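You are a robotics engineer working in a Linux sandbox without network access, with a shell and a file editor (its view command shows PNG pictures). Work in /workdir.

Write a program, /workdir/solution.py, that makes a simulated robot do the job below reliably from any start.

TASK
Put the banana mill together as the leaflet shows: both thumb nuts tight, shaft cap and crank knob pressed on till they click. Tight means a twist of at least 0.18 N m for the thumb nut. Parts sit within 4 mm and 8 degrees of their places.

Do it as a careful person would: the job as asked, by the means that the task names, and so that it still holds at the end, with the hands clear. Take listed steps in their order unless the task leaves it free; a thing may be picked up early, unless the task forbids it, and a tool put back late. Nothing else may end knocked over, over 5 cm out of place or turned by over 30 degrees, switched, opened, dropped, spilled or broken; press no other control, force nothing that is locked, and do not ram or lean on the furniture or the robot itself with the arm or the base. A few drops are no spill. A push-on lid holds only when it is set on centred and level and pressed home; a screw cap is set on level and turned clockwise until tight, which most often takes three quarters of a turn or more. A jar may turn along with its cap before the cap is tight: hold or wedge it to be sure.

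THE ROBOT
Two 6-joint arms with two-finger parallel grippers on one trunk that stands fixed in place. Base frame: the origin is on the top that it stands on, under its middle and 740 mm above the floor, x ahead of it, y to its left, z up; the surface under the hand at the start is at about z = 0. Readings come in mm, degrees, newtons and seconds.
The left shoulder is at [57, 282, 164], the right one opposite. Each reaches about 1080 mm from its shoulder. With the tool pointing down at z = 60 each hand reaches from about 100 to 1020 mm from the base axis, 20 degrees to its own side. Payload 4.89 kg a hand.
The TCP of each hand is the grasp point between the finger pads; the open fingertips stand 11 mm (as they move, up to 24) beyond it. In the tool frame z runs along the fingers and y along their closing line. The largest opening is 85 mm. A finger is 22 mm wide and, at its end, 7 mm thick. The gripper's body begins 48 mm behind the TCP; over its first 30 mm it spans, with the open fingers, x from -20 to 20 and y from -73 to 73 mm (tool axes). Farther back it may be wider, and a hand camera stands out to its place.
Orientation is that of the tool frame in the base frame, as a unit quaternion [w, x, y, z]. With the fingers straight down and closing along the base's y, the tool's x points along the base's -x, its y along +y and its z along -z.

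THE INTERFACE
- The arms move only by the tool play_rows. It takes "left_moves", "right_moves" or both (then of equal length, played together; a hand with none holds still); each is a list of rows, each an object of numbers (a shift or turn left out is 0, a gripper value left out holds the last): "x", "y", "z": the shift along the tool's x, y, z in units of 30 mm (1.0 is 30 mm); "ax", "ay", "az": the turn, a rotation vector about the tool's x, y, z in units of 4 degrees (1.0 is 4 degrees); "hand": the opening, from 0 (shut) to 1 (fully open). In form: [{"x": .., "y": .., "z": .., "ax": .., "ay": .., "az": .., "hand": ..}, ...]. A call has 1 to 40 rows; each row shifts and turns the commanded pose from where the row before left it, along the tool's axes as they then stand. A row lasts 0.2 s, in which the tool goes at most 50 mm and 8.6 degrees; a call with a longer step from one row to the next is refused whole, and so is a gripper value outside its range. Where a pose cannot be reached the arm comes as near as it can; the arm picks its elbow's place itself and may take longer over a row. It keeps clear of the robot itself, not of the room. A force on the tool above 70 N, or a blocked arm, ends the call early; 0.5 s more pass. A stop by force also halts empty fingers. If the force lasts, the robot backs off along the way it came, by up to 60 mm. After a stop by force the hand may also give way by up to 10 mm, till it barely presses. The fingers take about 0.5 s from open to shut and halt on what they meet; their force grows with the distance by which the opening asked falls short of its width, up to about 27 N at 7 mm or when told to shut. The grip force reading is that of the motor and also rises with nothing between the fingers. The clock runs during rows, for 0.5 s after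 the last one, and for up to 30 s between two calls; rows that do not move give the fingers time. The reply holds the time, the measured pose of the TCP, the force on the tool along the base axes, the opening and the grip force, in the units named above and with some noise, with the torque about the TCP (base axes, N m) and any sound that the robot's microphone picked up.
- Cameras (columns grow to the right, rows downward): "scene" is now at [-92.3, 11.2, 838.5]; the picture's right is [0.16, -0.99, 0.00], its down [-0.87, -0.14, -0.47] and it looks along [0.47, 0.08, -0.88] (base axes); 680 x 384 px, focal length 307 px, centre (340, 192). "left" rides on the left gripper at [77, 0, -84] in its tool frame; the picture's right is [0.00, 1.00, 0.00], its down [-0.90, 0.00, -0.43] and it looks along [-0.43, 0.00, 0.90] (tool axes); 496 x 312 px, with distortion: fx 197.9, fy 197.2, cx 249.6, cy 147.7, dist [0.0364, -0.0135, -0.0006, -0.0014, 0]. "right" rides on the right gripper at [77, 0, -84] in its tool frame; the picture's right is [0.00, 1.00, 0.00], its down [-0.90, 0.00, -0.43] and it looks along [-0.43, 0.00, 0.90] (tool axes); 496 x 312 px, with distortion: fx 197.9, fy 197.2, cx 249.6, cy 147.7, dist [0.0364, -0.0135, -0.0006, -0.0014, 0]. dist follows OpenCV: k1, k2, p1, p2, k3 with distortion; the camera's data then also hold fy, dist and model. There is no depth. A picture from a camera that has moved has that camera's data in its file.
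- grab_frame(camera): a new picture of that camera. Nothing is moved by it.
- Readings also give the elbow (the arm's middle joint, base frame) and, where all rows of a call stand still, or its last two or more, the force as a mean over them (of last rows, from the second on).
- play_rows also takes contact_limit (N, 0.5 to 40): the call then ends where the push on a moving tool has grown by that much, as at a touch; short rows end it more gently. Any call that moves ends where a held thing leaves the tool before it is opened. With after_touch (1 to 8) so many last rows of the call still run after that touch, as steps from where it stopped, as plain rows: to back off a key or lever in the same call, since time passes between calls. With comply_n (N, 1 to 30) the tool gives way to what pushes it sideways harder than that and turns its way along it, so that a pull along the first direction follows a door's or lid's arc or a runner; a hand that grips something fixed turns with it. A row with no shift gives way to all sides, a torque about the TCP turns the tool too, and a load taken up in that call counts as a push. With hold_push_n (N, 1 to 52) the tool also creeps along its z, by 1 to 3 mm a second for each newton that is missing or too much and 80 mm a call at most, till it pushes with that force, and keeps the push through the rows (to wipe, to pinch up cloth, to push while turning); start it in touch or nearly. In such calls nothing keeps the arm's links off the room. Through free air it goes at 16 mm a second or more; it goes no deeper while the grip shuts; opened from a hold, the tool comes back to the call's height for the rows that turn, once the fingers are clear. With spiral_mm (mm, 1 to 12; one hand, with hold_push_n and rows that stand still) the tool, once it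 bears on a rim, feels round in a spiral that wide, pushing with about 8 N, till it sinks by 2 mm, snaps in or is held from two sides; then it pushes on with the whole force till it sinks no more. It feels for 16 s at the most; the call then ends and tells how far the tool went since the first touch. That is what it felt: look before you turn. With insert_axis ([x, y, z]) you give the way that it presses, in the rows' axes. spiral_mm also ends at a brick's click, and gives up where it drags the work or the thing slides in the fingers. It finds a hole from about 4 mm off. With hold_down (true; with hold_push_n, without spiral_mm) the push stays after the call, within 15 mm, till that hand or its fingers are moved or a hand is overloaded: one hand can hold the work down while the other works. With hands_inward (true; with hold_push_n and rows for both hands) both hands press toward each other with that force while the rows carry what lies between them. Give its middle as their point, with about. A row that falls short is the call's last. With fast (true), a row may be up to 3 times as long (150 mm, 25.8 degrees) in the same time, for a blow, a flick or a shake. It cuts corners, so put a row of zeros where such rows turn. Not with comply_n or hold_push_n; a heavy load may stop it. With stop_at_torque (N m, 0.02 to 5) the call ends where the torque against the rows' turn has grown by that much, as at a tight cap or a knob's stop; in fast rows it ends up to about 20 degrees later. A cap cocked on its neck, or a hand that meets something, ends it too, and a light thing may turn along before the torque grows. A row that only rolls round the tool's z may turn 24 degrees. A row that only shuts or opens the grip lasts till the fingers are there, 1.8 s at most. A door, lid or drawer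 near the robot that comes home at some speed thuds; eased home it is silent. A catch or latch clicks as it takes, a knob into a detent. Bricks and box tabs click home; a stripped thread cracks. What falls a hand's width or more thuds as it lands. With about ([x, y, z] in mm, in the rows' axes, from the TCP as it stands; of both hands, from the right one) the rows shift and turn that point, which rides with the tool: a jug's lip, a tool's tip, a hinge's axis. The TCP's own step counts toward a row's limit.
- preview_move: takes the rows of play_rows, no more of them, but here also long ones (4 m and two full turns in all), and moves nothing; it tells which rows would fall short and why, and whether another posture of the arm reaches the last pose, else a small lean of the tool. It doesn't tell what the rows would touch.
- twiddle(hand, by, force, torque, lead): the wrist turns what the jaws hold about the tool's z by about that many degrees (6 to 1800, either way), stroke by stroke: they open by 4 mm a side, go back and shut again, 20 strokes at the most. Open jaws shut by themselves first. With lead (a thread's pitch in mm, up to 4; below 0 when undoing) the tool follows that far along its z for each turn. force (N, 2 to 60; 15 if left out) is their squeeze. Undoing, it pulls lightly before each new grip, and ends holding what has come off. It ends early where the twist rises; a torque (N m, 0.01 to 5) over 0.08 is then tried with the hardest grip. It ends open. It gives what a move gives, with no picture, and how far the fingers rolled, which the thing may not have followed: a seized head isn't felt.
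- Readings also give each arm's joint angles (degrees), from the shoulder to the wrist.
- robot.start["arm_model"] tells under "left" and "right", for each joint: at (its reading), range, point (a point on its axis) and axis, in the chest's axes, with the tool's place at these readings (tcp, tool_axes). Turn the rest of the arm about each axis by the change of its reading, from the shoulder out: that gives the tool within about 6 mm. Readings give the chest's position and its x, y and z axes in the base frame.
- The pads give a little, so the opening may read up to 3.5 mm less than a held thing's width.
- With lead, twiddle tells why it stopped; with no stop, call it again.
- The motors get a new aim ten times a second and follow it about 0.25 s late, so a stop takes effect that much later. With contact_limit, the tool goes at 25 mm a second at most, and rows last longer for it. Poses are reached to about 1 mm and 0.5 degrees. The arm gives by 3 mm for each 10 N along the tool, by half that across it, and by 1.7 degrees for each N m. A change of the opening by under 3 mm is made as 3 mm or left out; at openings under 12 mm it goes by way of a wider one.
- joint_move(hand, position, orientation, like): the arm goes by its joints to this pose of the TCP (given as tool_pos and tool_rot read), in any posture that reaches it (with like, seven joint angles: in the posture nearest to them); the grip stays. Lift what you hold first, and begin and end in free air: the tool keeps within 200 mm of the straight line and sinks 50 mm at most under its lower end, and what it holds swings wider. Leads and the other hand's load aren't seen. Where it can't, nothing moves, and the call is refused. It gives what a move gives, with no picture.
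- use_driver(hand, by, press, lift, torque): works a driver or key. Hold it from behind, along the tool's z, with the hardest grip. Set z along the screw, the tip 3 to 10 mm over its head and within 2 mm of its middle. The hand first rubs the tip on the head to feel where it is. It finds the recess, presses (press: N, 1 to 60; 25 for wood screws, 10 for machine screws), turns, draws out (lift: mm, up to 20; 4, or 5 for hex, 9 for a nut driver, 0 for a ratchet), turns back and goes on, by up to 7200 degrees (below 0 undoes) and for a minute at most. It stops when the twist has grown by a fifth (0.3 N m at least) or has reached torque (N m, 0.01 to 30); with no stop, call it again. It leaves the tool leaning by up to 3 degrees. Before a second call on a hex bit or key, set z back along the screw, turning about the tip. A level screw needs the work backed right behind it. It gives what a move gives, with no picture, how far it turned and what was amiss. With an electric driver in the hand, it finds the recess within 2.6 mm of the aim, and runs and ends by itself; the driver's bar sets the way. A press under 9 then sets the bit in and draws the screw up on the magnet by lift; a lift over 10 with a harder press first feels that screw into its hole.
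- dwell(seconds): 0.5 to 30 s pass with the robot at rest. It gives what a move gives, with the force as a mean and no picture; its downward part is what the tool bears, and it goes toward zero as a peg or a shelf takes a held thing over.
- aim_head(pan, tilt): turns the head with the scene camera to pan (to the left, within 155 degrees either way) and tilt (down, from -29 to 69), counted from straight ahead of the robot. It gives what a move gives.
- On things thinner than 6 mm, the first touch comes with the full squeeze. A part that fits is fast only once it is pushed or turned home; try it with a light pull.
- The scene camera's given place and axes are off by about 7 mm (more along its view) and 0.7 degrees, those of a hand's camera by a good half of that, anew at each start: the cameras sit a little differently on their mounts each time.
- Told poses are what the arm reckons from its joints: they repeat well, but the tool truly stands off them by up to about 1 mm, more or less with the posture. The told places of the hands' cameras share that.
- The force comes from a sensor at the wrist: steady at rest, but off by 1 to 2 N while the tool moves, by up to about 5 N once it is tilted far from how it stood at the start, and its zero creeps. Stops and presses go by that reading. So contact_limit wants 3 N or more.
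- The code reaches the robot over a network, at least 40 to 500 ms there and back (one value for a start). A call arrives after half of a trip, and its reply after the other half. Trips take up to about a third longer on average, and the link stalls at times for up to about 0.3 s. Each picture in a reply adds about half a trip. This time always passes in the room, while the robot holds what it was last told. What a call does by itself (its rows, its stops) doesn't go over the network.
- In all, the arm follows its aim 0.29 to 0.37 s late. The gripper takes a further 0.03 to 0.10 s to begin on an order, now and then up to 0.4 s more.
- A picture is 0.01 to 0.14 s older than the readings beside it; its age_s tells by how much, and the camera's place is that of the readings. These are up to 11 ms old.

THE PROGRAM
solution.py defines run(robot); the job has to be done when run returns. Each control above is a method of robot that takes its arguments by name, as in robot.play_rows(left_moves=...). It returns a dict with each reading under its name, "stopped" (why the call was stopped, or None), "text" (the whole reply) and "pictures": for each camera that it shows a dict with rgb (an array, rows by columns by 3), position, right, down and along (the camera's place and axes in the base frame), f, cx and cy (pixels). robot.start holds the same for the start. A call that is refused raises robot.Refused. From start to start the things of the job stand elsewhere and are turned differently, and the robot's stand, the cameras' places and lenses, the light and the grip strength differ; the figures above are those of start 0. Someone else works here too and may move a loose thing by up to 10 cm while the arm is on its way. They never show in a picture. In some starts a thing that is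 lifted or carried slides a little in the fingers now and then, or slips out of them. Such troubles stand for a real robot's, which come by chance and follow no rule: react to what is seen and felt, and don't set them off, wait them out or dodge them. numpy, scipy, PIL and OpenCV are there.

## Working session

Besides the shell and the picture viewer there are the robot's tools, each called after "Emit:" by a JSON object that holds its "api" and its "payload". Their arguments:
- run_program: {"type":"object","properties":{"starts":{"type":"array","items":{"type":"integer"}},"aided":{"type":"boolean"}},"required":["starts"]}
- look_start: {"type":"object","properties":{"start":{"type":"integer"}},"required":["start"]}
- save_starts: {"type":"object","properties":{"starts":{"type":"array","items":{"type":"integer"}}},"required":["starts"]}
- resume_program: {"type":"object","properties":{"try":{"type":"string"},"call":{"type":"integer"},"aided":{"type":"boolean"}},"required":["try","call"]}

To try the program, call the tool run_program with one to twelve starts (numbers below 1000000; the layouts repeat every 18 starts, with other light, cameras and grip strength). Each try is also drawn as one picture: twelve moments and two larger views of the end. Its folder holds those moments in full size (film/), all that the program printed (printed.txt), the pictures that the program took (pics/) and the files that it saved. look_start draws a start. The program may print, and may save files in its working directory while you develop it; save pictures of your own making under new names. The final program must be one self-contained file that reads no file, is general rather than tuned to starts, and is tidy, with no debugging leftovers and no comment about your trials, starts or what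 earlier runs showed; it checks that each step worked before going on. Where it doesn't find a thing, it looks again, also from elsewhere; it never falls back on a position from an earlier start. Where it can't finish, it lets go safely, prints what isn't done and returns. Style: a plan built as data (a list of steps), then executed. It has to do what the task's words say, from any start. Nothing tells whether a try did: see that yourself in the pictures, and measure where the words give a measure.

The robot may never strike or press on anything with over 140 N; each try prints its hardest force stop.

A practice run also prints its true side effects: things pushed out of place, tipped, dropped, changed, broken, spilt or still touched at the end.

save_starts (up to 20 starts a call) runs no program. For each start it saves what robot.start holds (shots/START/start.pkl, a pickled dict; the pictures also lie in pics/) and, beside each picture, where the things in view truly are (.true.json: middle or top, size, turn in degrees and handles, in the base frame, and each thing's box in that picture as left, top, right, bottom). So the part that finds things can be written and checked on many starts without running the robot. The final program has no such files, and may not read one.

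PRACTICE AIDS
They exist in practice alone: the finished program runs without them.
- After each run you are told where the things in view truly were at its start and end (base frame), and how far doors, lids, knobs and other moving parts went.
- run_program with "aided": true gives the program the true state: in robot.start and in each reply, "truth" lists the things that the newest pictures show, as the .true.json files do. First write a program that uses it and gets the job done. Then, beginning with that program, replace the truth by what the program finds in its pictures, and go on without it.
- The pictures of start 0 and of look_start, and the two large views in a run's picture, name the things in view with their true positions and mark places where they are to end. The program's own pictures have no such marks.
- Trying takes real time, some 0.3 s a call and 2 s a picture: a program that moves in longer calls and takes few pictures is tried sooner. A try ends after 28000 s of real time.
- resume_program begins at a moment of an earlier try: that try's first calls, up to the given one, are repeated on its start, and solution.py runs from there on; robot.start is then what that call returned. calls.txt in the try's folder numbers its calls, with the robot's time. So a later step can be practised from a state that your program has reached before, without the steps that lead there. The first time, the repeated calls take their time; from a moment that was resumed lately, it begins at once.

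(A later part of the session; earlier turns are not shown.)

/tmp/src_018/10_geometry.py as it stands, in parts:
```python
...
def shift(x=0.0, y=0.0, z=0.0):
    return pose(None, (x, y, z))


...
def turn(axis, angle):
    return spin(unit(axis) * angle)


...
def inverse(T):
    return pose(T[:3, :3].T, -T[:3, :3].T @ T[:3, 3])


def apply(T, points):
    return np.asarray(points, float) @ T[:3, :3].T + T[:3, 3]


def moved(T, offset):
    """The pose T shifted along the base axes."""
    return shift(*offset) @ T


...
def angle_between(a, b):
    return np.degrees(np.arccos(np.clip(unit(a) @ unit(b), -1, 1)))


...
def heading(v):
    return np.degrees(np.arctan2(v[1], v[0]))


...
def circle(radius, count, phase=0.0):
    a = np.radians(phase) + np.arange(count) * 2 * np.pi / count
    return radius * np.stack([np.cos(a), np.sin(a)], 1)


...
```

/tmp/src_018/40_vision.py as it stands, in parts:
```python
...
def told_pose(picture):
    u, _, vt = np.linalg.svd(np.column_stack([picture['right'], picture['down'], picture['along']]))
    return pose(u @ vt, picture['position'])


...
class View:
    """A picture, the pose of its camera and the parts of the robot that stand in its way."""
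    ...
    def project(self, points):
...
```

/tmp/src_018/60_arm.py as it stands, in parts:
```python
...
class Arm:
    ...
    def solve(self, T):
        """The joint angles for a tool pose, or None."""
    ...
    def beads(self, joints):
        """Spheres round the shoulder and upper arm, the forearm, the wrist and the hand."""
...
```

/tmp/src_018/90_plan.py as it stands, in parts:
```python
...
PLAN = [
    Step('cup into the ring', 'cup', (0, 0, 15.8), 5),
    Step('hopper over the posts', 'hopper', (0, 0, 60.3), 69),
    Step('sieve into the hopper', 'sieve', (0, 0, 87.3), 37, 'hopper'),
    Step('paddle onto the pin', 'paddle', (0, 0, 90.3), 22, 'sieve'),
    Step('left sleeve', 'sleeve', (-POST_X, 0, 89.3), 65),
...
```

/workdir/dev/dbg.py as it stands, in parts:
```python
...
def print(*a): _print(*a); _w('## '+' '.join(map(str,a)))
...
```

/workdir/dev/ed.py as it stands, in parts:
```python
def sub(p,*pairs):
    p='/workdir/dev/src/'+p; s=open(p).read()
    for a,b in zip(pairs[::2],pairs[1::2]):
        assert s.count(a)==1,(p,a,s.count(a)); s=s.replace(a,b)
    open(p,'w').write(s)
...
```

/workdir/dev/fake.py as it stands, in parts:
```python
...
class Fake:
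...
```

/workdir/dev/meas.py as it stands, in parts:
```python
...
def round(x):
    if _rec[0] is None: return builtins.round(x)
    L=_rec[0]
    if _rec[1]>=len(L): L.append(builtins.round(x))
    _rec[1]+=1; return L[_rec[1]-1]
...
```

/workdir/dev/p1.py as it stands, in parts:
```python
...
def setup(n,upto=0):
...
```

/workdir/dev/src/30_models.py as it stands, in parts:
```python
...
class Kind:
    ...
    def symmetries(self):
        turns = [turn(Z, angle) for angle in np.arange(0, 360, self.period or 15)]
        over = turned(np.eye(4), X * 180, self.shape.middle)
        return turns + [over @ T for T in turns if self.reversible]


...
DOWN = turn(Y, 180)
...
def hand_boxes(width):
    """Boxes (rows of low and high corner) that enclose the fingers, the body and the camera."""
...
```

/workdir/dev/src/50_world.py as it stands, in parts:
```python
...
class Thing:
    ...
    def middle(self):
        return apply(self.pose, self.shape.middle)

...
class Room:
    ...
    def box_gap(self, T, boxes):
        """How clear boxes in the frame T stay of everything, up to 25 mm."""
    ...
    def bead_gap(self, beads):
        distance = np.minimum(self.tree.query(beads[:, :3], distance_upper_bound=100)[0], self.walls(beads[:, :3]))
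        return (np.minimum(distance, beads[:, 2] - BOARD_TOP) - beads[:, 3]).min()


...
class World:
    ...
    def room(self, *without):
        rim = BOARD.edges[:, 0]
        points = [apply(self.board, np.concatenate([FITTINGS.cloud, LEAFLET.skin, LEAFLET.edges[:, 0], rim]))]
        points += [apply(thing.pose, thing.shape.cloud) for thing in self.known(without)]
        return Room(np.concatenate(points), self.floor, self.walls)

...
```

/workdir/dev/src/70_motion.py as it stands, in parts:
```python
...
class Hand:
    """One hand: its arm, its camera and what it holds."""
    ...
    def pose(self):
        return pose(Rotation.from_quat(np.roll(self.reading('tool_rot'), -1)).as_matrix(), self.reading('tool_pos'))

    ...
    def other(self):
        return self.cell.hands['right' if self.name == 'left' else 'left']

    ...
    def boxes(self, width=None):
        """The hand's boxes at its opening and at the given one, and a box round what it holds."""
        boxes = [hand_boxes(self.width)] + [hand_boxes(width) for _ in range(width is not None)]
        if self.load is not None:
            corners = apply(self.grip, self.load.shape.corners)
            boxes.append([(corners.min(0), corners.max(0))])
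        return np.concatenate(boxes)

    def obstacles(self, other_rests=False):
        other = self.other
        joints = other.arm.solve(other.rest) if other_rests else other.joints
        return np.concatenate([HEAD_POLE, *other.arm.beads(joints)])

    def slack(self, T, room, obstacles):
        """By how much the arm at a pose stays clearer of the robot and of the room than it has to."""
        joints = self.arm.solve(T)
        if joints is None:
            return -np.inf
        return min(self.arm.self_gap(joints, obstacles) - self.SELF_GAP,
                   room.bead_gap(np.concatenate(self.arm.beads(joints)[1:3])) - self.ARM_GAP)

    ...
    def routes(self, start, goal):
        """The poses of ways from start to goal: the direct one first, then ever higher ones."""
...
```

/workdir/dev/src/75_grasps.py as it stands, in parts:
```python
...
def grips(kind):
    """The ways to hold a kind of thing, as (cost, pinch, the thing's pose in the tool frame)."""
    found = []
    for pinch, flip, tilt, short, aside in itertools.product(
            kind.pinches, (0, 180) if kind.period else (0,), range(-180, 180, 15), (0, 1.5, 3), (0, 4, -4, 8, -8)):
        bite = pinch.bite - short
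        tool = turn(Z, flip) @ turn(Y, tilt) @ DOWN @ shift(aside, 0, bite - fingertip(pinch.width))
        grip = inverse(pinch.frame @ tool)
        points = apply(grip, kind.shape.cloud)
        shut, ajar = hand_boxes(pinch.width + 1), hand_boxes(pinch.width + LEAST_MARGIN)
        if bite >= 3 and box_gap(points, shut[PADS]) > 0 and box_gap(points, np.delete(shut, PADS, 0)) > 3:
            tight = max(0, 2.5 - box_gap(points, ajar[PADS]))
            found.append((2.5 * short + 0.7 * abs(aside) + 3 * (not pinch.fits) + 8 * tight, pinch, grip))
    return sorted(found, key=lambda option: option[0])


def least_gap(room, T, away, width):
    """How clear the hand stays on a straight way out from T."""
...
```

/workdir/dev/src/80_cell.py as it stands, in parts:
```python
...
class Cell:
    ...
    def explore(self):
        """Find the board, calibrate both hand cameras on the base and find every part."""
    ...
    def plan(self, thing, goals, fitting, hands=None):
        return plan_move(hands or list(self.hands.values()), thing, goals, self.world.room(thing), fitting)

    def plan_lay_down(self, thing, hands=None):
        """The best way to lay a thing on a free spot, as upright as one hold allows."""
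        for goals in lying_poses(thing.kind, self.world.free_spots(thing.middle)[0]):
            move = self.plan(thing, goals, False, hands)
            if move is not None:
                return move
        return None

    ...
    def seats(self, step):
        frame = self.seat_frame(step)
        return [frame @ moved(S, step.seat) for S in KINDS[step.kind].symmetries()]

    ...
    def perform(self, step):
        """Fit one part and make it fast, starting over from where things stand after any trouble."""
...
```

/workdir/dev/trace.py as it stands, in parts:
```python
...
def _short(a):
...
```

```bash
cd /workdir/dev; cat p1.py p2.py fake.py mkd.sh mk.sh trace.py ed.py
```

```text
exec(open('fake.py').read().split("if __name__")[0])
def setup(n,upto=0):
    F=Fake(n); F.n=n; c=Cell(F)
    for h,H in c.hands.items(): F.T[h]=H.rest
    c.readings.update(F.reply())
    for H in c.hands.values(): H.aim=H.pose; H.mount=F.mount[H.name]
    W=c.world=World(F.board,[(0,0)]+[h.arm.foot[:2] for h in c.hands.values()]); c.explored=True
    left=list(F.th)
    for t in W.things:
        e=next(e for e in left if e[0] is t.kind); left=[x for x in left if x is not e]; t.pose=e[1].copy(); t.true=e
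    for st in PLAN[:upto]:
        t=next(t for t in W.things if t.kind.name==st.kind and t.seat is None); t.seat=shift(*st.seat); t.pose=W.base.pose@t.seat; t.true[1]=t.pose.copy()
    return F,c,W
if __name__=='__main__':
    F,c,W=setup(8,11); t=[t for t in W.things if t.kind.name=='knob'][0]; room=W.room(t)
    print(inverse(W.base.pose)@t.pose)
    H=c.hands['right']; obs=H.obstacles(True); R=[]
    for cost,p,g in grips(t.kind):
        for S in t.kind.symmetries():
            T=t.pose@S@inverse(g); tilt=angle_between(T[:3,2],-Z)
            if tilt<62:
                b=hand_boxes(p.width+8); R.append((room.box_gap(T,b),least_gap(room,T,Z,p.width),least_gap(room,T,-T[:3,2],p.width+8),tilt,heading(T[:3,2]),cost,np.argmin([room.box_gap(T,b[i:i+1]) for i in range(len(b))]),*[all(h.can_stand(U,room,h.obstacles(True)) for U in (T, T @ shift(z=-90), moved(T, 110 * Z))) for h in c.hands.values()]))
    R=np.array(R); print(R[np.argsort(-R[:,:3].min(1))][:8])
exec(open('/workdir/dev/p1.py').read().split("if __name__=='__main__':\n    F,c")[0])
exec(open('/workdir/dev/trace.py').read().split("_out=")[0])
def settle(t):
    down=t.pose[:3,:3].T@-Z
    if 5<angle_between(down,-Z)<35:
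        T=turned(t.pose,swing(t.pose[:3,2],Z),t.middle); t.pose=moved(T,(16-apply(T,t.shape.corners)[:,2].min())*Z)
def chain(c,st,t):
    out=[]
    for _ in range(4):
        m=c.plan(t,c.seats(st),True)
        if m: return out+[_short(m)[0]+_short(m).split('/',1)[1]],m
        m=c.plan_lay_down(t)
        if m is None: break
        out.append('LAY '+_short(m)[0]+_short(m).split('/',1)[1]+'/t%.0f'%angle_between(m.goal[:3,2],Z)); t.pose=m.goal; settle(t)
    return out+['FAIL'],None
if __name__=='__main__':
  for n in map(int,sys.argv[1:]):
    F,c,W=setup(n); line=[]
    for t in named_caps(W) if 0 else [t for t in W.things if t.kind.name=='cap' and t.pose[2,2]<0]: t.pose=shift(*t.middle[:2],t.middle[2]-8)
    for st in PLAN:
        t=c.choose(st); o,m=chain(c,st,t)
        if len(o)>1 or m is None or m.cost>25: line.append(st.kind+': '+' '.join(o))
        t.seat=inverse(W.base.pose)@m.goal if m else shift(*st.seat); t.pose=W.base.pose@t.seat
    print(n,' | '.join(line),flush=True)
exec(open('/workdir/dev/lab.py').read())
COL=dict(green=(70,120,80),cream=(205,195,165),steel=(120,122,128),yellow=(215,175,30),brass=(170,145,70),red=(170,45,35),black=(28,28,30),wood=(175,130,85),table=(110,108,112),white=(190,190,190))
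class Fake:
    class Refused(Exception): pass
    def __init__(s,n):
        s.start=pickle.load(open(f'/workdir/shots/{n}/start.pkl','rb')); s.arms={h:Arm(h,s.start) for h in ('left','right')}; s.r=dict(s.start); s.t=0
        s.th=[[KINDS[k],T.copy()] for k,T in pickle.load(open(f'/workdir/dev/found{n}.pkl','rb'))]
        b=[T for k,T,t in truth_things(n) if k=='base'][0]; s.board=moved(b,-b[2,3]*Z); s.th[0][1]=levelled(b)
        s.T={h:toolpose(s.start,h) for h in s.arms}; s.w={h:85. for h in s.arms}; s.held={h:None for h in s.arms}
        s.mount=pickle.load(open('/workdir/dev/mounts.pkl','rb'))[n]; s.told={h:inverse(s.T[h])@told_pose(s.start['pictures'][h]) for h in s.arms}
        s.pics=0; s.rng=np.random.default_rng(0); s.pressed=set(); s.mingap=99
    def reply(s,**k):
        for h in s.arms:
            j=s.arms[h].solve(s.T[h])
            if j is None: print('FAKE unreachable',h,s.T[h][:3,3])
            else: s.r[h+'_joint angles']=np.insert(j,2,0)
            s.r[h+'_tool_pos']=s.T[h][:3,3].copy(); s.r[h+'_tool_rot']=np.roll(Rotation.from_matrix(s.T[h][:3,:3]).as_quat(),1); s.r[h+'_width']=s.w[h]
        s.t+=0.8
        return {**{a:b for a,b in s.r.items() if a!='pictures'},'stopped':None,'time_s':s.t,'text':'',**k}
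    def support(s,t):
        k,T=t; M=s.th[0][1]; p=apply(inverse(M),T[:3,3])
        for st in PLAN:
            if st.kind==k.name and np.hypot(*(p[:2]-st.seat[:2]))<3:
                low=min(p[2],apply(inverse(M),apply(T,k.shape.corners))[:,2].min()) if k.reversible else p[2]
                return low-st.seat[2]-st.proud
        c=apply(T,k.shape.corners); return (c[:,2]-16).min()
    def grip(s,h,w):
        if s.held[h] is not None:
            if w>s.w[h]: t=s.held[h][0]; t[1]=moved(t[1],-s.support(t)*Z); s.held[h]=None; s.w[h]=w
            return
        if w<s.w[h]:
            for t in s.th[1:]:
                p=apply(inverse(s.T[h])@t[1],np.concatenate([t[0].shape.skin,t[0].shape.edges[:,0]])); tip=fingertip(t[0].pinches[0].width)
                p=p[(abs(p[:,0])<(11 if t[0].name!='hopper' else 4))&(p[:,2]<tip)&(p[:,2]>tip-37)&(abs(p[:,1])<s.w[h]/2)]
                if len(p)>3 and np.ptp(p[:,1])>w:
                    t[1]=moved(t[1],-s.T[h][:3,1]*(p[:,1].max()+p[:,1].min())/2); s.held[h]=(t,inverse(s.T[h])@t[1]); s.w[h]=np.ptp(p[:,1])-1; return
        s.w[h]=w
    def top(s,h):
        tip=apply(s.T[h],fingertip(s.w[h])*Z)
        for t in s.th:
            if t[0].name in('cap','knob') and s.w[h]<2:
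                q=apply(t[1],t[0].shape.corners[:,2].max()*Z)
                if np.hypot(*(q-tip)[:2])<6 and tip[2]<q[2]+0.01: return t,q[2]-tip[2]
        return None,0
    def play_rows(s,**k):
        for h in s.arms:
            for r in k.get(h+'_moves',[]):
                d=np.array([r['x'],r['y'],r['z']])*30; a=4*np.array([r['ax'],r['ay'],r['az']])
                if np.linalg.norm(d)>50 or np.linalg.norm(a)>8.6: raise s.Refused('step too long')
                s.T[h]=s.T[h]@shift(*d)@spin(a); s.t+=0.2
                if s.held[h]: s.held[h][0][1]=s.T[h]@s.held[h][1]
                if 'hand' in r: s.grip(h,r['hand']*85)
                for t in s.th:
                    if s.held[h] and t is s.held[h][0] or np.linalg.norm(t[1][:3,3]-s.T[h][:3,3])>250: continue
                    g=box_gap(apply(inverse(s.T[h])@t[1],t[0].shape.cloud),hand_boxes(s.w[h]+2))
                    if g<0 and not(s.w[h]<2 and t[0].name in('cap','knob')): print(f'FAKE hand {h} hits {t[0].name} {g:.1f}')
                if 'contact_limit' in k:
                    deep=-s.support(s.held[h][0]) if s.held[h] else s.top(h)[1]
                    if deep>0:
                        s.T[h]=moved(s.T[h],deep*Z)
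                        if s.held[h]: s.held[h][0][1]=s.T[h]@s.held[h][1]
                        return s.reply(stopped='contact')
                if k.get('hold_push_n',0)>=18:
                    t=s.top(h)[0]
                    if t and id(t) not in s.pressed: s.pressed.add(id(t)); t[1]=moved(t[1],-2*Z); return s.reply(heard='snap')
        return s.reply()
    def twiddle(s,hand,**k):
        t=min((t for t in s.th if t[0].name=='nut'),key=lambda t:np.linalg.norm(t[1][:3,3]-s.T[hand][:3,3])); s.t+=40
        left=t[1][2,3]-156; d=min(left,5); t[1]=moved(t[1],-d*Z); s.T[hand]=moved(s.T[hand],-d*Z)
        return s.reply(stopped='the twist at the wrist rose to the torque asked for' if left<=5 else None)
    def aim_head(s,**k): return s.reply()
    def dwell(s,**k): return s.reply()
    def grab_frame(s,camera):
        s.pics+=1; s.t+=0.5; pic=dict(s.start['pictures'][camera])
        if camera!='scene':
            told=s.T[camera]@s.told[camera]; pic.update(position=told[:3,3],right=told[:3,0],down=told[:3,1],along=told[:3,2]); C=s.T[camera]@s.mount[camera]
        else: C=told_pose(pic)
        v=View(dict(pic,rgb=pic['rgb']),C,[],np.zeros((0,4))); H,W=pic['rgb'].shape[:2]; im=np.zeros((H*2,W*2,3),np.uint8); im[:]=COL['table']
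        def draw(tri,paints):
            n=unit(np.cross(tri[:,1]-tri[:,0],tri[:,2]-tri[:,0])); c=tri.mean(1); ok=(((v.eye-c)*n).sum(1)>0)&(apply(inverse(C),tri)[...,2].min(1)>8)
            px=((v.project(tri)+0.5)*2-0.5)*16; sh=0.7+0.4*n@unit((0.3,0.4,0.8)); far=np.linalg.norm(tri-v.eye,axis=2).max(1)
            for i in np.flatnonzero(ok)[np.argsort(-far[ok])]: cv2.fillConvexPoly(im,px[i].astype(np.int32),[min(255,float(x*sh[i])) for x in COL[paints[i]]],8,4)
        def sub(tri,paints,size):
            while 1:
                L=np.linalg.norm(tri-np.roll(tri,-1,1),axis=2); big=L.max(1)>size
                if not big.any(): return tri,paints
                t=tri[big]; i=L[big].argmax(1); a,b,c=(t[np.arange(len(t)),(i+j)%3] for j in range(3)); m=(a+b)/2
                tri=np.concatenate([tri[~big],np.stack([a,m,c],1),np.stack([m,b,c],1)]); paints=np.concatenate([paints[~big],paints[big],paints[big]])
        def mesh(sh,size,_={}):
            if not hasattr(sh,'fine'): sh.fine=sub(sh.triangles,sh.paints,size)
            return sh.fine
        for sh in (BOARD,LEAFLET): t,p=mesh(sh,40); draw(apply(s.board,t),p)
        items=[(FITTINGS,s.board)]+[(k.shape,T) for k,T in s.th]
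        for h in s.arms:
            items.append((boxes_shape(hand_boxes(s.w[h])[[0,1,2,4,5,6]]),s.T[h])); st=strips_shape(s.w[h]); st.paints[:]='white'; items.append((st,s.T[h]@shift(0.05)))
        ms=[(mesh(sh,12),T) for sh,T in items[:-4]]+[((sh.triangles,sh.paints),T) for sh,T in items[-4:]]
        draw(np.concatenate([apply(T,m[0]) for m,T in ms[:-4]]),np.concatenate([m[1] for m,T in ms[:-4]]))
        for m,T in ms[-4:]: draw(apply(T,m[0]),m[1])
        im=cv2.GaussianBlur(cv2.resize(im,(W,H),interpolation=cv2.INTER_AREA),(0,0),0.5)+s.rng.normal(0,1.5,(H,W,3))
        pic['rgb']=np.clip(im,0,255).astype(np.uint8); cv2.imwrite(f'/tmp/fake{s.n}_{s.pics:03d}.png',pic['rgb'][:,:,::-1])
        return {'pictures':{camera:pic},'stopped':None}
if __name__=='__main__':
    exec(open('/workdir/dev/trace.py').read())
    for n in map(int,sys.argv[1:]):
        F=Fake(n); F.n=n; t0=time.time(); print('=== start',n); run(F); print('sim',round(F.t),'cpu',round(time.time()-t0),'pics',F.pics)
cd /workdir/dev; cat src/*.py trace.py dbg.py > ../solution.py
cd /workdir/dev; cat src/*.py "$@" > ../solution.py
import time as _time, os as _os
_depth=[0]
def _short(a):
    if isinstance(a,Thing): return a.kind.name
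    if isinstance(a,Hand): return a.name
    if isinstance(a,Step): return a.kind
    if isinstance(a,Move): return f'{a.hand.name}/w{a.pinch.width}/c{a.cost:.1f}/tilt{angle_between((a.start@inverse(a.grip))[:3,2],-Z):.0f}>{angle_between((a.goal@inverse(a.grip))[:3,2],-Z):.0f}'
    if isinstance(a,np.ndarray) and a.shape==(4,4): return '(%.1f %.1f %.1f|t%.0f h%.0f)'%(*a[:3,3],angle_between(a[:3,2],Z),heading(a[:3,0]))
    if isinstance(a,(float,np.floating)): return f'{a:.2f}'
    if isinstance(a,(bool,np.bool_,int,str)) or a is None: return str(a)
    if isinstance(a,tuple): return '['+' '.join(map(_short,a))+']'
    if isinstance(a,list): return f'#{len(a)}'
    return '.'
_out=[print]
def _trace(cls,*names):
    for name in names:
        def make(f,name):
            def g(self,*a,**k):
                t0=_time.process_time(); _depth[0]+=1; r='!'
                try: r=f(self,*a,**k); return r
                finally:
                    _depth[0]-=1; _out[0](' '*_depth[0]+f'{name}({" ".join(map(_short,a))}) -> {_short(r)} {_time.process_time()-t0:.1f}s')
            return g
        setattr(cls,name,make(getattr(cls,name),name))
if _os.environ.get('TRACE','1')=='1':
    _trace(Cell,'explore','seek','examine','plan','pick','lay_down','take_aim','lower','is_seated','screw','press')
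    _trace(World,'find','search_over_seat','sight_mill'); _trace(Cell,'examine_carrier','true_up','plan_lay_down')
def sub(p,*pairs):
    p='/workdir/dev/src/'+p; s=open(p).read()
    for a,b in zip(pairs[::2],pairs[1::2]):
        assert s.count(a)==1,(p,a,s.count(a)); s=s.replace(a,b)
    open(p,'w').write(s)
def cut(p,a,b,new):
    p='/workdir/dev/src/'+p; s=open(p).read(); i=s.index(a); j=s.index(b,i) if b else len(s); open(p,'w').write(s[:i]+new+s[j:])
```

```bash
cd /workdir/dev; export OMP_NUM_THREADS=1 OPENBLAS_NUM_THREADS=1; cat lab.py | head -30; (TRACE=0 timeout 900 python fake.py 3 > /tmp/f3.txt 2>&1 &)
cat > p3.py <<'E'
exec(open('/workdir/dev/p2.py').read().split("if __name__=='__main__':\n  for")[0])
F,c,W=setup(14,4)
for t in W.things:
    print(t.kind.name,_short(t.pose), apply(inverse(W.board),t.middle).round())
t=[t for t in W.things if t.kind.name=='sleeve' and abs(t.pose[2,2])<0.5][0]; room=W.room(t)
for H in c.hands.values():
  obs=H.obstacles(True); R=[]
  for cost,p,g in grips(t.kind):
    if cost>4: continue
    for S in t.kind.symmetries():
        T=t.pose@S@inverse(g); tilt=angle_between(T[:3,2],-Z)
        if tilt<62:
            R.append((p.width,least_gap(room,T,Z,p.width),least_gap(room,T,-T[:3,2],p.width+8),tilt,heading(T[:3,2]),heading(T[:3,0]),cost,*[H.slack(U,room,obs) for U in (T, T @ shift(z=-90), moved(T, 110 * Z))]))
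  R=np.array(R); np.set_printoptions(linewidth=200,suppress=True,precision=1); print(H.name); print(np.unique(R[np.argsort(-R[:,-3:].min(1))][:60].round(0),axis=0)[:20])
E
python p3.py
```

```text
import pickle,glob,os,sys,json,time
for f in sorted(glob.glob('/workdir/dev/src/*.py')): exec(compile(open(f).read(),f,'exec'))
np.set_printoptions(precision=2,suppress=True,linewidth=170)
KIND={'yellow catch cup':'cup','mill hopper':'hopper','sieve plate':'sieve','masher paddle':'paddle','spacer sleeve':'sleeve','bridge bar':'bridge','mill crank':'crank','thumb nut':'nut','shaft cap':'cap','crank knob':'knob','mill base':'base'}
SH={k:KINDS[k].shape for k in KINDS}
START0=pickle.load(open('/workdir/shots/0/start.pkl','rb'))
ARMS={h:Arm(h,START0) for h in ('left','right')}
def toolpose(st,h): return pose(Rotation.from_quat(np.roll(st[h+'_tool_rot'],-1)).as_matrix(),st[h+'_tool_pos'])
def load(f,mounts=None):
    d=pickle.load(open(f,'rb')); st=d['state']; cam=d['cam']; tools={h:toolpose(st,h) for h in ARMS}
    scr=[Screen(boxes_shape(hand_boxes(st[h+'_width'])[:9 if h==cam else 13]+[[-1],[1]]),tools[h]) for h in ARMS]
    beads=np.concatenate([np.concatenate(ARMS[h].beads(np.delete(st[h+'_joint angles'],2))[:2 if h==cam else 3]) for h in ARMS])
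    told=inverse(tools[cam])@told_pose(d['pic'])
    v=View(d['pic'],tools[cam]@(mounts[cam] if mounts else told),scr,beads)
    v.tool=tools[cam]; v.told=told; v.cam=cam; v.state=st; v.name=os.path.basename(f)[:-4]; v.rgb=d['pic']['rgb']; v.width=st[cam+'_width']
    return v
def truths(n):
    tr={}
    for f in glob.glob(f'/workdir/data/{n}/*.pkl'):
        d=pickle.load(open(f,'rb')); d=d.get('state',d)
        for t in d.get('truth') or []: tr[(t['name'],tuple(np.round(np.array(t['centre'])/12)) if t['name'] in('thumb nut','spacer sleeve') else 0)]=t
    return list(tr.values())
def overlay(v,items,size=300,margin=10,box=None,gam=0.8,col=(255,0,255)):
    pts=[v.project(apply(T,visible_edges(s,T,v,sc[0] if sc else ())[0])) for s,T,*sc in items]
    pts=np.concatenate(pts) if pts else np.zeros((0,2))
    if box is None:
        q=np.concatenate([v.project(apply(T,s.corners)) for s,T,*_ in items]); q=np.clip(q,0,v.size)
        c=(q.min(0)+q.max(0))/2; h=(q.max(0)-q.min(0)).max()/2+margin
    else: c,h=np.array(box[:2]),box[2]
    k=size/(2*h); M=np.array([[k,0,size/2-k*c[0]],[0,k,size/2-k*c[1]]])
base (325.0 20.0 16.0|t0 h-90) [ 0.  0. 94.]
hopper (325.0 20.0 76.3|t0 h-90) [  0.   0. 108.]
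bridge (209.2 19.4 27.1|t0 h90) [   1. -116.   31.]
cup (325.0 20.0 31.8|t0 h-90) [ 0.  0. 52.]
sieve (325.0 20.0 103.3|t0 h-90) [  0.   0. 115.]
paddle (325.0 20.0 106.3|t0 h-90) [  6.   0. 143.]
sleeve (384.3 -322.5 16.1|t0 h1) [343.  59.  37.]
sleeve (262.9 -426.4 7.6|t89 h139) [425. -59.   8.]
crank (187.4 -179.2 17.0|t2 h155) [ 193. -153.   29.]
knob (246.9 -165.7 25.5|t86 h-43) [197. -66.  27.]
nut (286.4 -334.3 16.4|t0 h-0) [354. -39.  24.]
nut (274.2 -266.2 16.0|t0 h1) [286. -51.  23.]
cap (463.1 -12.3 15.5|t0 h-1) [ 32. 138.  23.]
left
[[  18.  -39.  -40.   60. -135.  -62.    4.   -8.   24.   25.]
 [  18.  -39.  -40.   60. -135.  118.    4.   -8.   24.   25.]
 [  18.  -34.  -34.   53. -151.  -75.    3.   -2.   41.   18.]
 [  18.  -34.  -34.   53. -151.  105.    3.   -2.   41.   18.]
 [  18.  -33.  -34.   53. -151.  -75.    3.   -2.   59.   21.]
 [  18.  -33.  -34.   53. -151.  105.    3.   -2.   59.   21.]
 [  18.  -32.  -32.   53. -151.  -75.    0.   -1.   59.   21.]
 [  18.  -32.  -32.   53. -151.  105.    0.   -1.   59.   21.]
 [  18.  -31.  -32.   53. -151.  -75.    4.   -0.   59.   21.]
 [  18.  -31.  -32.   53. -151.  105.    4.   -0.   59.   21.]
 [  18.  -31.  -31.   53. -151.  -75.    3.    0.   41.   21.]
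 [  18.  -31.  -31.   53. -151.  105.    3.    0.   41.   21.]
 [  18.  -26.  -27.   49. -169.  -87.    3.   20.   53.    8.]
 [  18.  -26.  -27.   49. -169.   93.    3.   20.   53.    8.]
 [  18.  -26.  -27.   52. -127.  -70.    3.   10.    2.    7.]
 [  18.  -26.  -27.   52. -127.  110.    3.   10.    2.    7.]
 [  18.  -25.  -26.   49. -169.  -87.    0.   23.   53.    5.]
 [  18.  -25.  -26.   49. -169.   93.    0.   23.   53.    5.]
 [  18.  -24.  -25.   49. -169.  -87.    4.   24.   52.    5.]
 [  18.  -24.  -25.   49. -169.   93.    4.   24.   52.    5.]]
right
[[ 43. -19. -18.  47. 171.  -6.   3.  56.  66.  64.]
 [ 43. -19. -18.  47. 171. 174.   3.  56.  64.  61.]
 [ 43. -18. -17.  32. 170.  -7.   3.  67.  68.  58.]]
```

```bash
cd /workdir/dev; export OMP_NUM_THREADS=1 OPENBLAS_NUM_THREADS=1; cat > p3.py <<'E'
exec(open('/workdir/dev/p2.py').read().split("if __name__=='__main__':\n  for")[0])
F,c,W=setup(14,4)
t=[t for t in W.things if t.kind.name=='sleeve' and abs(t.pose[2,2])<0.5][0]; room=W.room(t); print(t.pose)
for H in [c.hands['right']]:
  obs=H.obstacles(True); R=[]
  for cost,p,g in grips(t.kind):
    for S in t.kind.symmetries():
        T=t.pose@S@inverse(g); tilt=angle_between(T[:3,2],-Z)
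        if tilt<62 and room.box_gap(T,hand_boxes(p.width))>-3:
            R.append((p.width,least_gap(room,T,Z,p.width),least_gap(room,T,-T[:3,2],p.width+8),tilt,heading(T[:3,2]),heading(T[:3,0]),cost,*[H.slack(U,room,obs) for U in (T, T @ shift(z=-90), moved(T, 110 * Z))]))
  R=np.array(R); np.set_printoptions(linewidth=200,suppress=True,precision=1); print(H.name); print(R[np.argsort(-R[:,1:3].min(1))][:30])
print(_short(c.plan(t,c.seats(PLAN[4]),True)),_short(c.plan(t,c.seats(PLAN[5]),True)),_short(c.plan_lay_down(t)))
E
python p3.py; grep -A14 -i "start 14\|^14" ../all_truth.txt | head -30
```

```text
[[  -0.03   -0.99    0.14  262.93]
 [   0.03    0.14    0.99 -426.44]
 [  -1.      0.04    0.03    7.62]
 [   0.      0.      0.      1.  ]]
right
[[  18.     2.3    2.3   61.5   83.3   78.    13.1  -39.5  -62.9  -87. ]
 [  18.     1.8    1.8   61.5   83.3   78.    13.1  -30.3  -80.1  -78.7]
 [  18.     1.6    1.6   58.6  -99.3  -94.3   13.1  -35.3  -21.8  -35.3]
 [  18.     1.5    1.6   61.5   83.3   78.     9.3  -40.   -61.6  -87.1]
 [  18.     1.5    1.7    2.6  139.2   82.     7.5   -inf   -9.4   -8.4]
 [  18.     1.5    1.7    2.6  139.2  -98.     7.5   -inf   -9.4   -8.4]
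 [  18.     1.4    1.6    2.6  139.2   82.    10.3   -inf  -10.    -9. ]
 [  18.     1.4    1.6    2.6  139.2  -98.    10.3   -inf  -10.    -9. ]
 [  18.     1.3    1.5   43.6 -100.3  -95.8   13.1  -12.5   -9.7  -12.5]
 [  18.     1.3    1.5    2.6  139.2   82.    13.1   -inf  -10.5   -9.6]
 [  18.     1.3    1.5    2.6  139.2  -98.    13.1   -inf  -10.5   -9.6]
 [  18.     1.2    1.5    2.6  139.2   82.    13.1   -inf  -10.6   -9.7]
 [  18.     1.2    1.5    2.6  139.2  -98.    13.1   -inf  -10.6   -9.7]
 [  18.     1.2    1.4   13.7 -107.1   82.6   13.1   -inf   24.9   19.2]
 [  18.     1.2    1.4   13.7 -107.1  -97.4   13.1   -inf   24.9   19.2]
 [  18.     1.1    1.4    2.6  139.2   82.    10.3   -inf  -10.9  -10.1]
 [  18.     1.1    1.4    2.6  139.2  -98.    10.3   -inf  -10.9  -10.1]
 [  18.     1.1    1.1   61.5   83.3   78.     9.3  -30.9  -78.8  -79.1]
 [  18.     1.1    1.2   28.6 -102.    83.3   13.1   -1.    41.4   37.3]
 [  18.     1.1    1.2   28.6 -102.   -96.7   13.1   -1.    13.9   19.2]
 [  18.     1.     1.3    2.6  139.2   82.     7.5   -inf  -11.1  -10.3]
 [  18.     1.     1.3    2.6  139.2  -98.     7.5   -inf  -11.1  -10.3]
 [  18.     1.     1.1   46.5   84.2   79.7   13.1  -47.3  -22.5  -75.2]
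 [  18.     1.     1.1   46.5   84.2 -100.3   13.1  -11.2  -22.5  -75.2]
 [  18.     0.9    1.2    2.6  139.2   82.    10.3   -inf  -11.2  -10.5]
 [  18.     0.9    1.2    2.6  139.2  -98.    10.3   -inf  -11.2  -10.5]
 [  18.     0.9    1.    43.6 -100.3  -95.8   13.1  -11.2  -11.3  -11.2]
 [  18.     0.8    1.1    2.6  139.2   82.    13.1   -inf  -15.4  -15.9]
 [  18.     0.8    1.1    2.6  139.2  -98.    13.1   -inf  -15.4  -15.9]
 [  18.     0.8    0.8   58.6  -99.3  -94.3    9.3  -35.4  -22.1  -35.4]]
None None None
```

```bash
cd /workdir; ls -d tries/* 2>/dev/null | tail -40 || ls; ls; cat /tmp/f3.txt
```

```text
all_truth.txt
data
dev
pics
runs
shots
solution.py
start0
```

```bash
cd /workdir/dev; export OMP_NUM_THREADS=1 OPENBLAS_NUM_THREADS=1; cat > p3.py <<'E'
exec(open('/workdir/dev/p2.py').read().split("if __name__=='__main__':\n  for")[0])
F,c,W=setup(14,4)
t=[t for t in W.things if t.kind.name=='sleeve' and abs(t.pose[2,2])<0.5][0]; room=W.room(t)
H=c.hands['right']; A=H.arm; print(A.limits, A.foot,A.upper,A.fore,A.offset,A.wrist,A.tool); A.limits[:,0]-=100; A.limits[:,1]+=100
obs=H.obstacles(True)
for lean in (-30,-15,0,15,30):
  for leanx in (-20,-10,0,10,20):
    T=shift(*t.middle[:2],20)@turn(X,lean)@turn(Y,leanx)@turn(Z,90)@DOWN
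    for U in (T,moved(T,110*Z)):
        j=A.solve(U)
        if j is None: print(lean,leanx,None,end=' | '); continue
        sh,fo,wr,ha=A.beads(j)
        print(lean,leanx,j.round(),[round(x) for x in (bead_gap(wr,sh),bead_gap(ha,sh),bead_gap(ha,fo),bead_gap(np.concatenate([sh[3:],fo,wr,ha]),obs))],end=' | ')
    print()
E
python p3.py
```

```text
[[-166.  166.]
 [ -91.  108.]
 [   6.  160.]
 [ -62.  269.]
 [  22.  158.]
 [-171.  171.]] [  60.1 -419.9  163.9] 425.0728924302895 391.98889012443806 134.01145746105155 100.00424177669323 241.9700069589937
-30 -20 None | -30 -20 [  -3.  -55.  163.  133.  117. -104.] [-2, 40, 77, 173] | 
-30 -10 None | -30 -10 [ -0. -44. 157. 125. 119. -96.] [40, 51, 69, 171] | 
-30 0 [  0.  -8. 163. 155. 120. -89.] [-1, 66, 61, 166] | -30 0 [  0. -35. 151. 116. 120. -89.] [76, 62, 61, 171] | 
-30 10 [ -0.  -6. 156. 139. 120. -84.] [43, 79, 57, 166] | -30 10 [ -0. -27. 146. 107. 120. -84.] [110, 74, 57, 171] | 
-30 20 [ -1.  -2. 150. 126. 118. -80.] [81, 88, 54, 171] | -30 20 [ -1. -20. 140.  98. 118. -80.] [138, 87, 54, 172] | 
-15 -20 None | -15 -20 None | 
-15 -10 None | -15 -10 [ -23.  -59.  156.  112.  100. -116.] [45, 30, 100, 139] | 
-15 0 [ -17.  -23.  165.  147.  104. -108.] [-15, 63, 94, 130] | -15 0 [ -17.  -45.  151.  110.  104. -108.] [77, 48, 94, 160] | 
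-15 10 [ -14.  -16.  158.  136.  107. -102.] [31, 76, 90, 143] | -15 10 [ -14.  -35.  146.  105.  107. -102.] [108, 63, 90, 153] | 
-15 20 [-12.  -9. 152. 126. 108. -97.] [69, 87, 87, 158] | -15 20 [-12. -26. 141.  98. 108. -97.] [135, 78, 87, 146] | 
0 -20 None | 0 -20 None | 
0 -10 None | 0 -10 None | 
0 0 [ -36.  -35.  165.  129.   90. -126.] [-11, 44, 113, 57] | 0 0 [ -36.  -51.  150.   99.   90. -126.] [88, 24, 113, 53] | 
0 10 [ -29.  -22.  159.  128.   95. -119.] [31, 61, 106, 108] | 0 10 [ -29.  -39.  145.   98.   95. -119.] [114, 49, 106, 83] | 
0 20 [ -25.  -12.  152.  122.   98. -113.] [68, 76, 102, 146] | 0 20 [ -25.  -28.  141.   94.   98. -113.] [138, 66, 102, 105] | 
15 -20 None | 15 -20 None | 
15 -10 None | 15 -10 None | 
15 0 [ -52.  -36.  162.  115.   81. -143.] [4, 30, 124, 33] | 15 0 [ -52.  -49.  148.   86.   81. -143.] [83, 5, 124, -27] | 
15 10 [ -43.  -22.  157.  118.   86. -135.] [42, 49, 118, 106] | 15 10 [ -43.  -37.  144.   89.   86. -135.] [116, 33, 118, 35] | 
15 20 [ -36.  -12.  151.  115.   90. -129.] [76, 68, 112, 159] | 15 20 [ -36.  -27.  140.   88.   90. -129.] [144, 48, 112, 82] | 
30 -20 None | 30 -20 None | 
30 -10 [ -76.  -40.  164.   96.   73. -168.] [-6, -10, 132, 48] | 30 -10 [ -76.  -53.  148.   69.   73. -168.] [40, -48, 132, -14] | 
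30 0 [ -63.  -25.  159.  107.   77. -156.] [27, 29, 129, 121] | 30 0 [ -63.  -41.  146.   78.   77. -156.] [78, -17, 129, 23] | 
30 10 [ -53.  -15.  154.  109.   81. -148.] [60, 48, 124, 170] | 30 10 [ -53.  -31.  142.   81.   81. -148.] [111, 11, 124, 62] | 
30 20 [ -45.   -6.  149.  108.   85. -142.] [91, 67, 119, 212] | 30 20 [ -45.  -22.  138.   81.   85. -142.] [140, 34, 119, 107] | 
```

```bash
cd /workdir/dev; export OMP_NUM_THREADS=1 OPENBLAS_NUM_THREADS=1; python - <<'E'
from ed import *
sub('75_grasps.py',"""    for pinch, flip, tilt, short, aside in itertools.product(
            kind.pinches, (0, 180) if kind.period else (0,), range(-180, 180, 15), (0, 1.5, 3), (0, 4, -4, 8, -8)):""",
"""    flips, shorts, asides = (0, 180) if kind.period else (0,), (0, 1.5, 3, 5.5), (0, 4, -4, 8, -8)
    for pinch, flip, tilt, short, aside in itertools.product(kind.pinches, flips, range(-180, 180, 15), shorts, asides):""")
E
time python p2.py 14 8; cat /tmp/f3.txt; ls ../runs | tail -15; grep -h "sleeve" ../runs/018_start32/trace.txt | head -20
```

```text
14 sleeve: rw18/c51.5/tilt29>60 | knob: rw23/c35.7/tilt56>30
8 crank: rw24.4/c27.7/tilt16>15 | knob: LAY lw32/c26.7/tilt30>3/t87 lw23/c42.0/tilt27>60
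=== start 3
cup into the ring: the right hand has no free way
cup into the ring: the right hand has no free way
cup into the ring: the right hand has no free way
cup into the ring: the right hand has no free way
cup into the ring: the right hand has no free way
cup into the ring: the right hand has no free way
cup into the ring: the right hand has no free way
cup into the ring: the right hand has no free way
cup into the ring: the right hand has no free way
cup into the ring: the right hand has no free way
Giving up: too many attempts. Not done: cup into the ring, hopper over the posts, sieve into the hopper, paddle onto the pin, left sleeve, right sleeve, bridge over the posts, left thumb nut, right thumb nut, crank onto the shaft, shaft cap, crank knob.
The hands could not be parked: the right hand has no free way.
sim 79 cpu 119 pics 17
016_start12
016_start5
017_start2
018_start19
018_start20
018_start21
018_start24
018_start25
018_start26
018_start27
018_start29
018_start31
018_start32
018_start33
018_start34
 find(sleeve #16) -> (385.2 -322.6 16.5|t0 h-2) 1.2s
 find(sleeve #16) -> (269.3 -383.8 9.3|t90 h-100) 5.6s
## Giving up: too many attempts. Not done: cup into the ring, hopper over the posts, sieve into the hopper, paddle onto the pin, left sleeve, right sleeve, bridge over the posts, left thumb nut, right thumb nut, crank onto the shaft, shaft cap, crank knob.
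real	2m6.472s
user	2m5.765s
sys	0m0.091s
```

```bash
cd /workdir/dev; export OMP_NUM_THREADS=1 OPENBLAS_NUM_THREADS=1; cat > d4.py <<'E'
exec(open('/workdir/dev/fake.py').read().split("if __name__")[0])
exec(open('/workdir/dev/trace.py').read())
import traceback
n=int(sys.argv[1]); F=Fake(n); F.n=n; c=Cell(F); c.explore()
old=Hand.travel
def tr(self,goal,width=None):
    try: return old(self,goal,width)
    except Trouble:
        traceback.print_stack(limit=6); room=c.room(self.load); obs=self.obstacles()
        print('aim',_short(self.aim),self.joints,'goal',_short(goal),self.arm.solve(goal),'slack',self.slack(self.aim,room,obs),self.slack(goal,room,obs),'gap',room.box_gap(self.aim,self.boxes(width)),room.box_gap(goal,self.boxes(width)),'foot',self.arm.foot,'other',_short(self.other.pose))
        for poses in self.routes(self.aim,goal):
            print(len(poses),round(min(self.slack(T,room,obs) for T in poses),1) if 1 else 0,round(min(room.box_gap(T,self.boxes(width)) for T in poses),1))
        sys.exit()
Hand.travel=tr
c.perform(PLAN[0])
E
timeout 500 python d4.py 3 2>&1 | tail -60
```

```text
  File "<string>", line 20, in g
  File "/workdir/dev/src/80_cell.py", line 113, in examine
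    views = self.close_views(hand, thing)
  File "/workdir/dev/src/80_cell.py", line 108, in close_views
    self.take_turn(hand)
  File "/workdir/dev/src/80_cell.py", line 42, in take_turn
    hand.other.park()
  File "/workdir/dev/src/70_motion.py", line 220, in park
    self.travel(self.rest, FULL_WIDTH)
  File "/workdir/dev/d4.py", line 9, in tr
    traceback.print_stack(limit=6); room=c.room(self.load); obs=self.obstacles()
 find(base #4) -> (378.3 171.6 19.0|t1 h90) 1.7s
 find(hopper #16 0.60) -> (459.6 496.0 15.2|t1 h60) 10.5s
 find(bridge #16 0.60) -> (259.4 170.0 26.2|t0 h90) 1.4s
 find(cup #16 0.60) -> (195.2 303.8 11.6|t24 h-3) 3.6s
 find(sieve #16 0.60) -> (259.9 453.3 16.3|t1 h1) 0.3s
 find(paddle #16 0.60) -> (434.9 9.0 16.1|t0 h81) 4.0s
 find(sleeve #16 0.60) -> (446.8 -193.0 16.0|t0 h1) 0.9s
 find(sleeve #16 0.60) -> (532.7 -113.9 16.1|t0 h1) 1.8s
 find(crank #16 0.60) -> (208.8 203.6 15.9|t23 h-139) 13.0s
 find(knob #16 0.60) -> (289.2 -188.1 25.7|t86 h-128) 0.8s
 find(nut #16 0.60) -> (373.5 -190.9 16.4|t0 h1) 0.7s
 find(nut #16 0.60) -> (500.8 -72.0 15.6|t0 h-0) 0.7s
 find(cap #16 0.60) -> (457.2 216.4 15.9|t0 h-0) 0.7s
explore() -> None 43.8s
plan(cup #24 True) -> left/w56/c23.4/tilt32>45 3.6s
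aim (435.9 134.2 170.8|t150 h-30) [  34.53   29.43   79.9    95.38   63.17 -118.81] goal (400.0 -430.0 380.0|t180 h180) [-24.91 -24.04 103.78  79.74  90.   -24.91] slack 91.40723493219423 -22.042472857181565 gap 19.491263504651368 25 foot [  60.  -419.9  164.1] other (400.0 470.0 380.0|t180 h-180)
20 -22.0 25
20 -22.0 25
24 -22.0 25
26 -22.0 25
20 -22.0 25
24 -22.0 25
26 -22.0 25
21 -22.0 20.6
24 -22.0 25
26 -22.0 25
22 -22.0 25
25 -22.0 25
26 -22.0 25
24 -22.0 25
27 -22.0 25
27 -22.0 25
25 -22.0 25
28 -22.0 25
29 -22.0 25
29 -22.0 25
31 -22.0 25
31 -22.0 25
examine(left cup) -> ! 1.8s
```

```bash
cd /workdir/dev; export OMP_NUM_THREADS=1 OPENBLAS_NUM_THREADS=1; grep -n "rest = " /tmp/src_018/*.py; cat > d5.py <<'E'
exec(open('/workdir/dev/fake.py').read().split("if __name__")[0])
ims=[]
for n in range(18):
    F=Fake(n); print(n,F.board[:2,3].round(),round(heading(F.board[:3,0]),1), [F.T[h][:3,3].round() for h in F.T], F.start['head pan, tilt'])
    if n in (0,3,7,10,13,14):
        pic=F.start['pictures']['scene']; v=View(pic,told_pose(pic),[],np.zeros((0,4))); im=pic['rgb'].copy()
        for x,col in ((730,(255,0,0)),(800,(0,255,0)),(-730,(255,0,0)),(-800,(0,255,0))):
            p=v.project(apply(F.board,[(x,y,0) for y in np.linspace(-300,372,30)]))
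            for q in p: cv2.circle(im,tuple(q.astype(int)),1,col,-1)
        p=v.project(apply(F.board,[(x,372,0) for x in np.linspace(-800,800,60)]))
        for q in p: cv2.circle(im,tuple(q.astype(int)),1,(0,0,255),-1)
        ims.append(im)
cv2.imwrite('/workdir/pics/m.png',np.vstack([np.hstack(ims[i:i+2]) for i in (0,2,4)])[:,:,::-1])
E
python d5.py
```

```text
/tmp/src_018/40_vision.py:22:    nearest = np.clip(along, 0, length)
/tmp/src_018/70_motion.py:23:        self.rest = shift(400, self.arm.side * 470, 380) @ DOWN
0 [375. 120.] -90.0 [array([487., 278., 305.]), array([ 552., -103.,  272.])] [9.4, 61.7]
1 [375.  20.] -90.0 [array([617.,  89., 286.]), array([ 613., -468.,  306.])] [-12.4, 56.0]
2 [375. 120.] -90.0 [array([598., 311., 293.]), array([468., -80., 366.])] [6.3, 62.7]
3 [375. 170.] -90.0 [array([577., 433., 290.]), array([556., -75., 333.])] [28.2, 55.1]
4 [375. 120.] -90.0 [array([677., 404., 270.]), array([ 628., -213.,  283.])] [27.1, 57.3]
5 [375.  70.] -90.0 [array([553., 276., 275.]), array([ 502., -250.,  362.])] [3.5, 62.2]
6 [375. 120.] -90.0 [array([486., 280., 332.]), array([ 589., -184.,  302.])] [18.1, 55.6]
7 [325.  70.] -90.0 [array([541., 151., 360.]), array([ 498., -344.,  264.])] [10.2, 63.3]
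8 [375.  20.] -90.0 [array([559.,  45., 289.]), array([ 565., -401.,  316.])] [-2.0, 62.3]
9 [375. 170.] -90.0 [array([537., 426., 304.]), array([473., -46., 302.])] [17.4, 60.1]
10 [375. 120.] -90.0 [array([623., 359., 339.]), array([ 572., -223.,  309.])] [25.8, 57.5]
11 [375. 120.] -90.0 [array([510., 400., 323.]), array([ 551., -103.,  299.])] [26.0, 61.1]
12 [375.  20.] -90.0 [array([546., 129., 363.]), array([ 558., -340.,  370.])] [-4.7, 61.5]
13 [375. 120.] -90.0 [array([577., 319., 291.]), array([ 530., -185.,  370.])] [6.4, 63.1]
14 [325.  20.] -90.0 [array([528., 189., 375.]), array([ 516., -320.,  374.])] [-5.1, 65.4]
15 [375. 120.] -90.0 [array([580., 410., 275.]), array([ 538., -159.,  285.])] [14.0, 60.6]
16 [375.  20.] -90.0 [array([530., 184., 268.]), array([ 617., -411.,  300.])] [-4.1, 63.9]
17 [375. 120.] -90.0 [array([482., 287., 368.]), array([ 573., -163.,  332.])] [10.8, 61.9]
```

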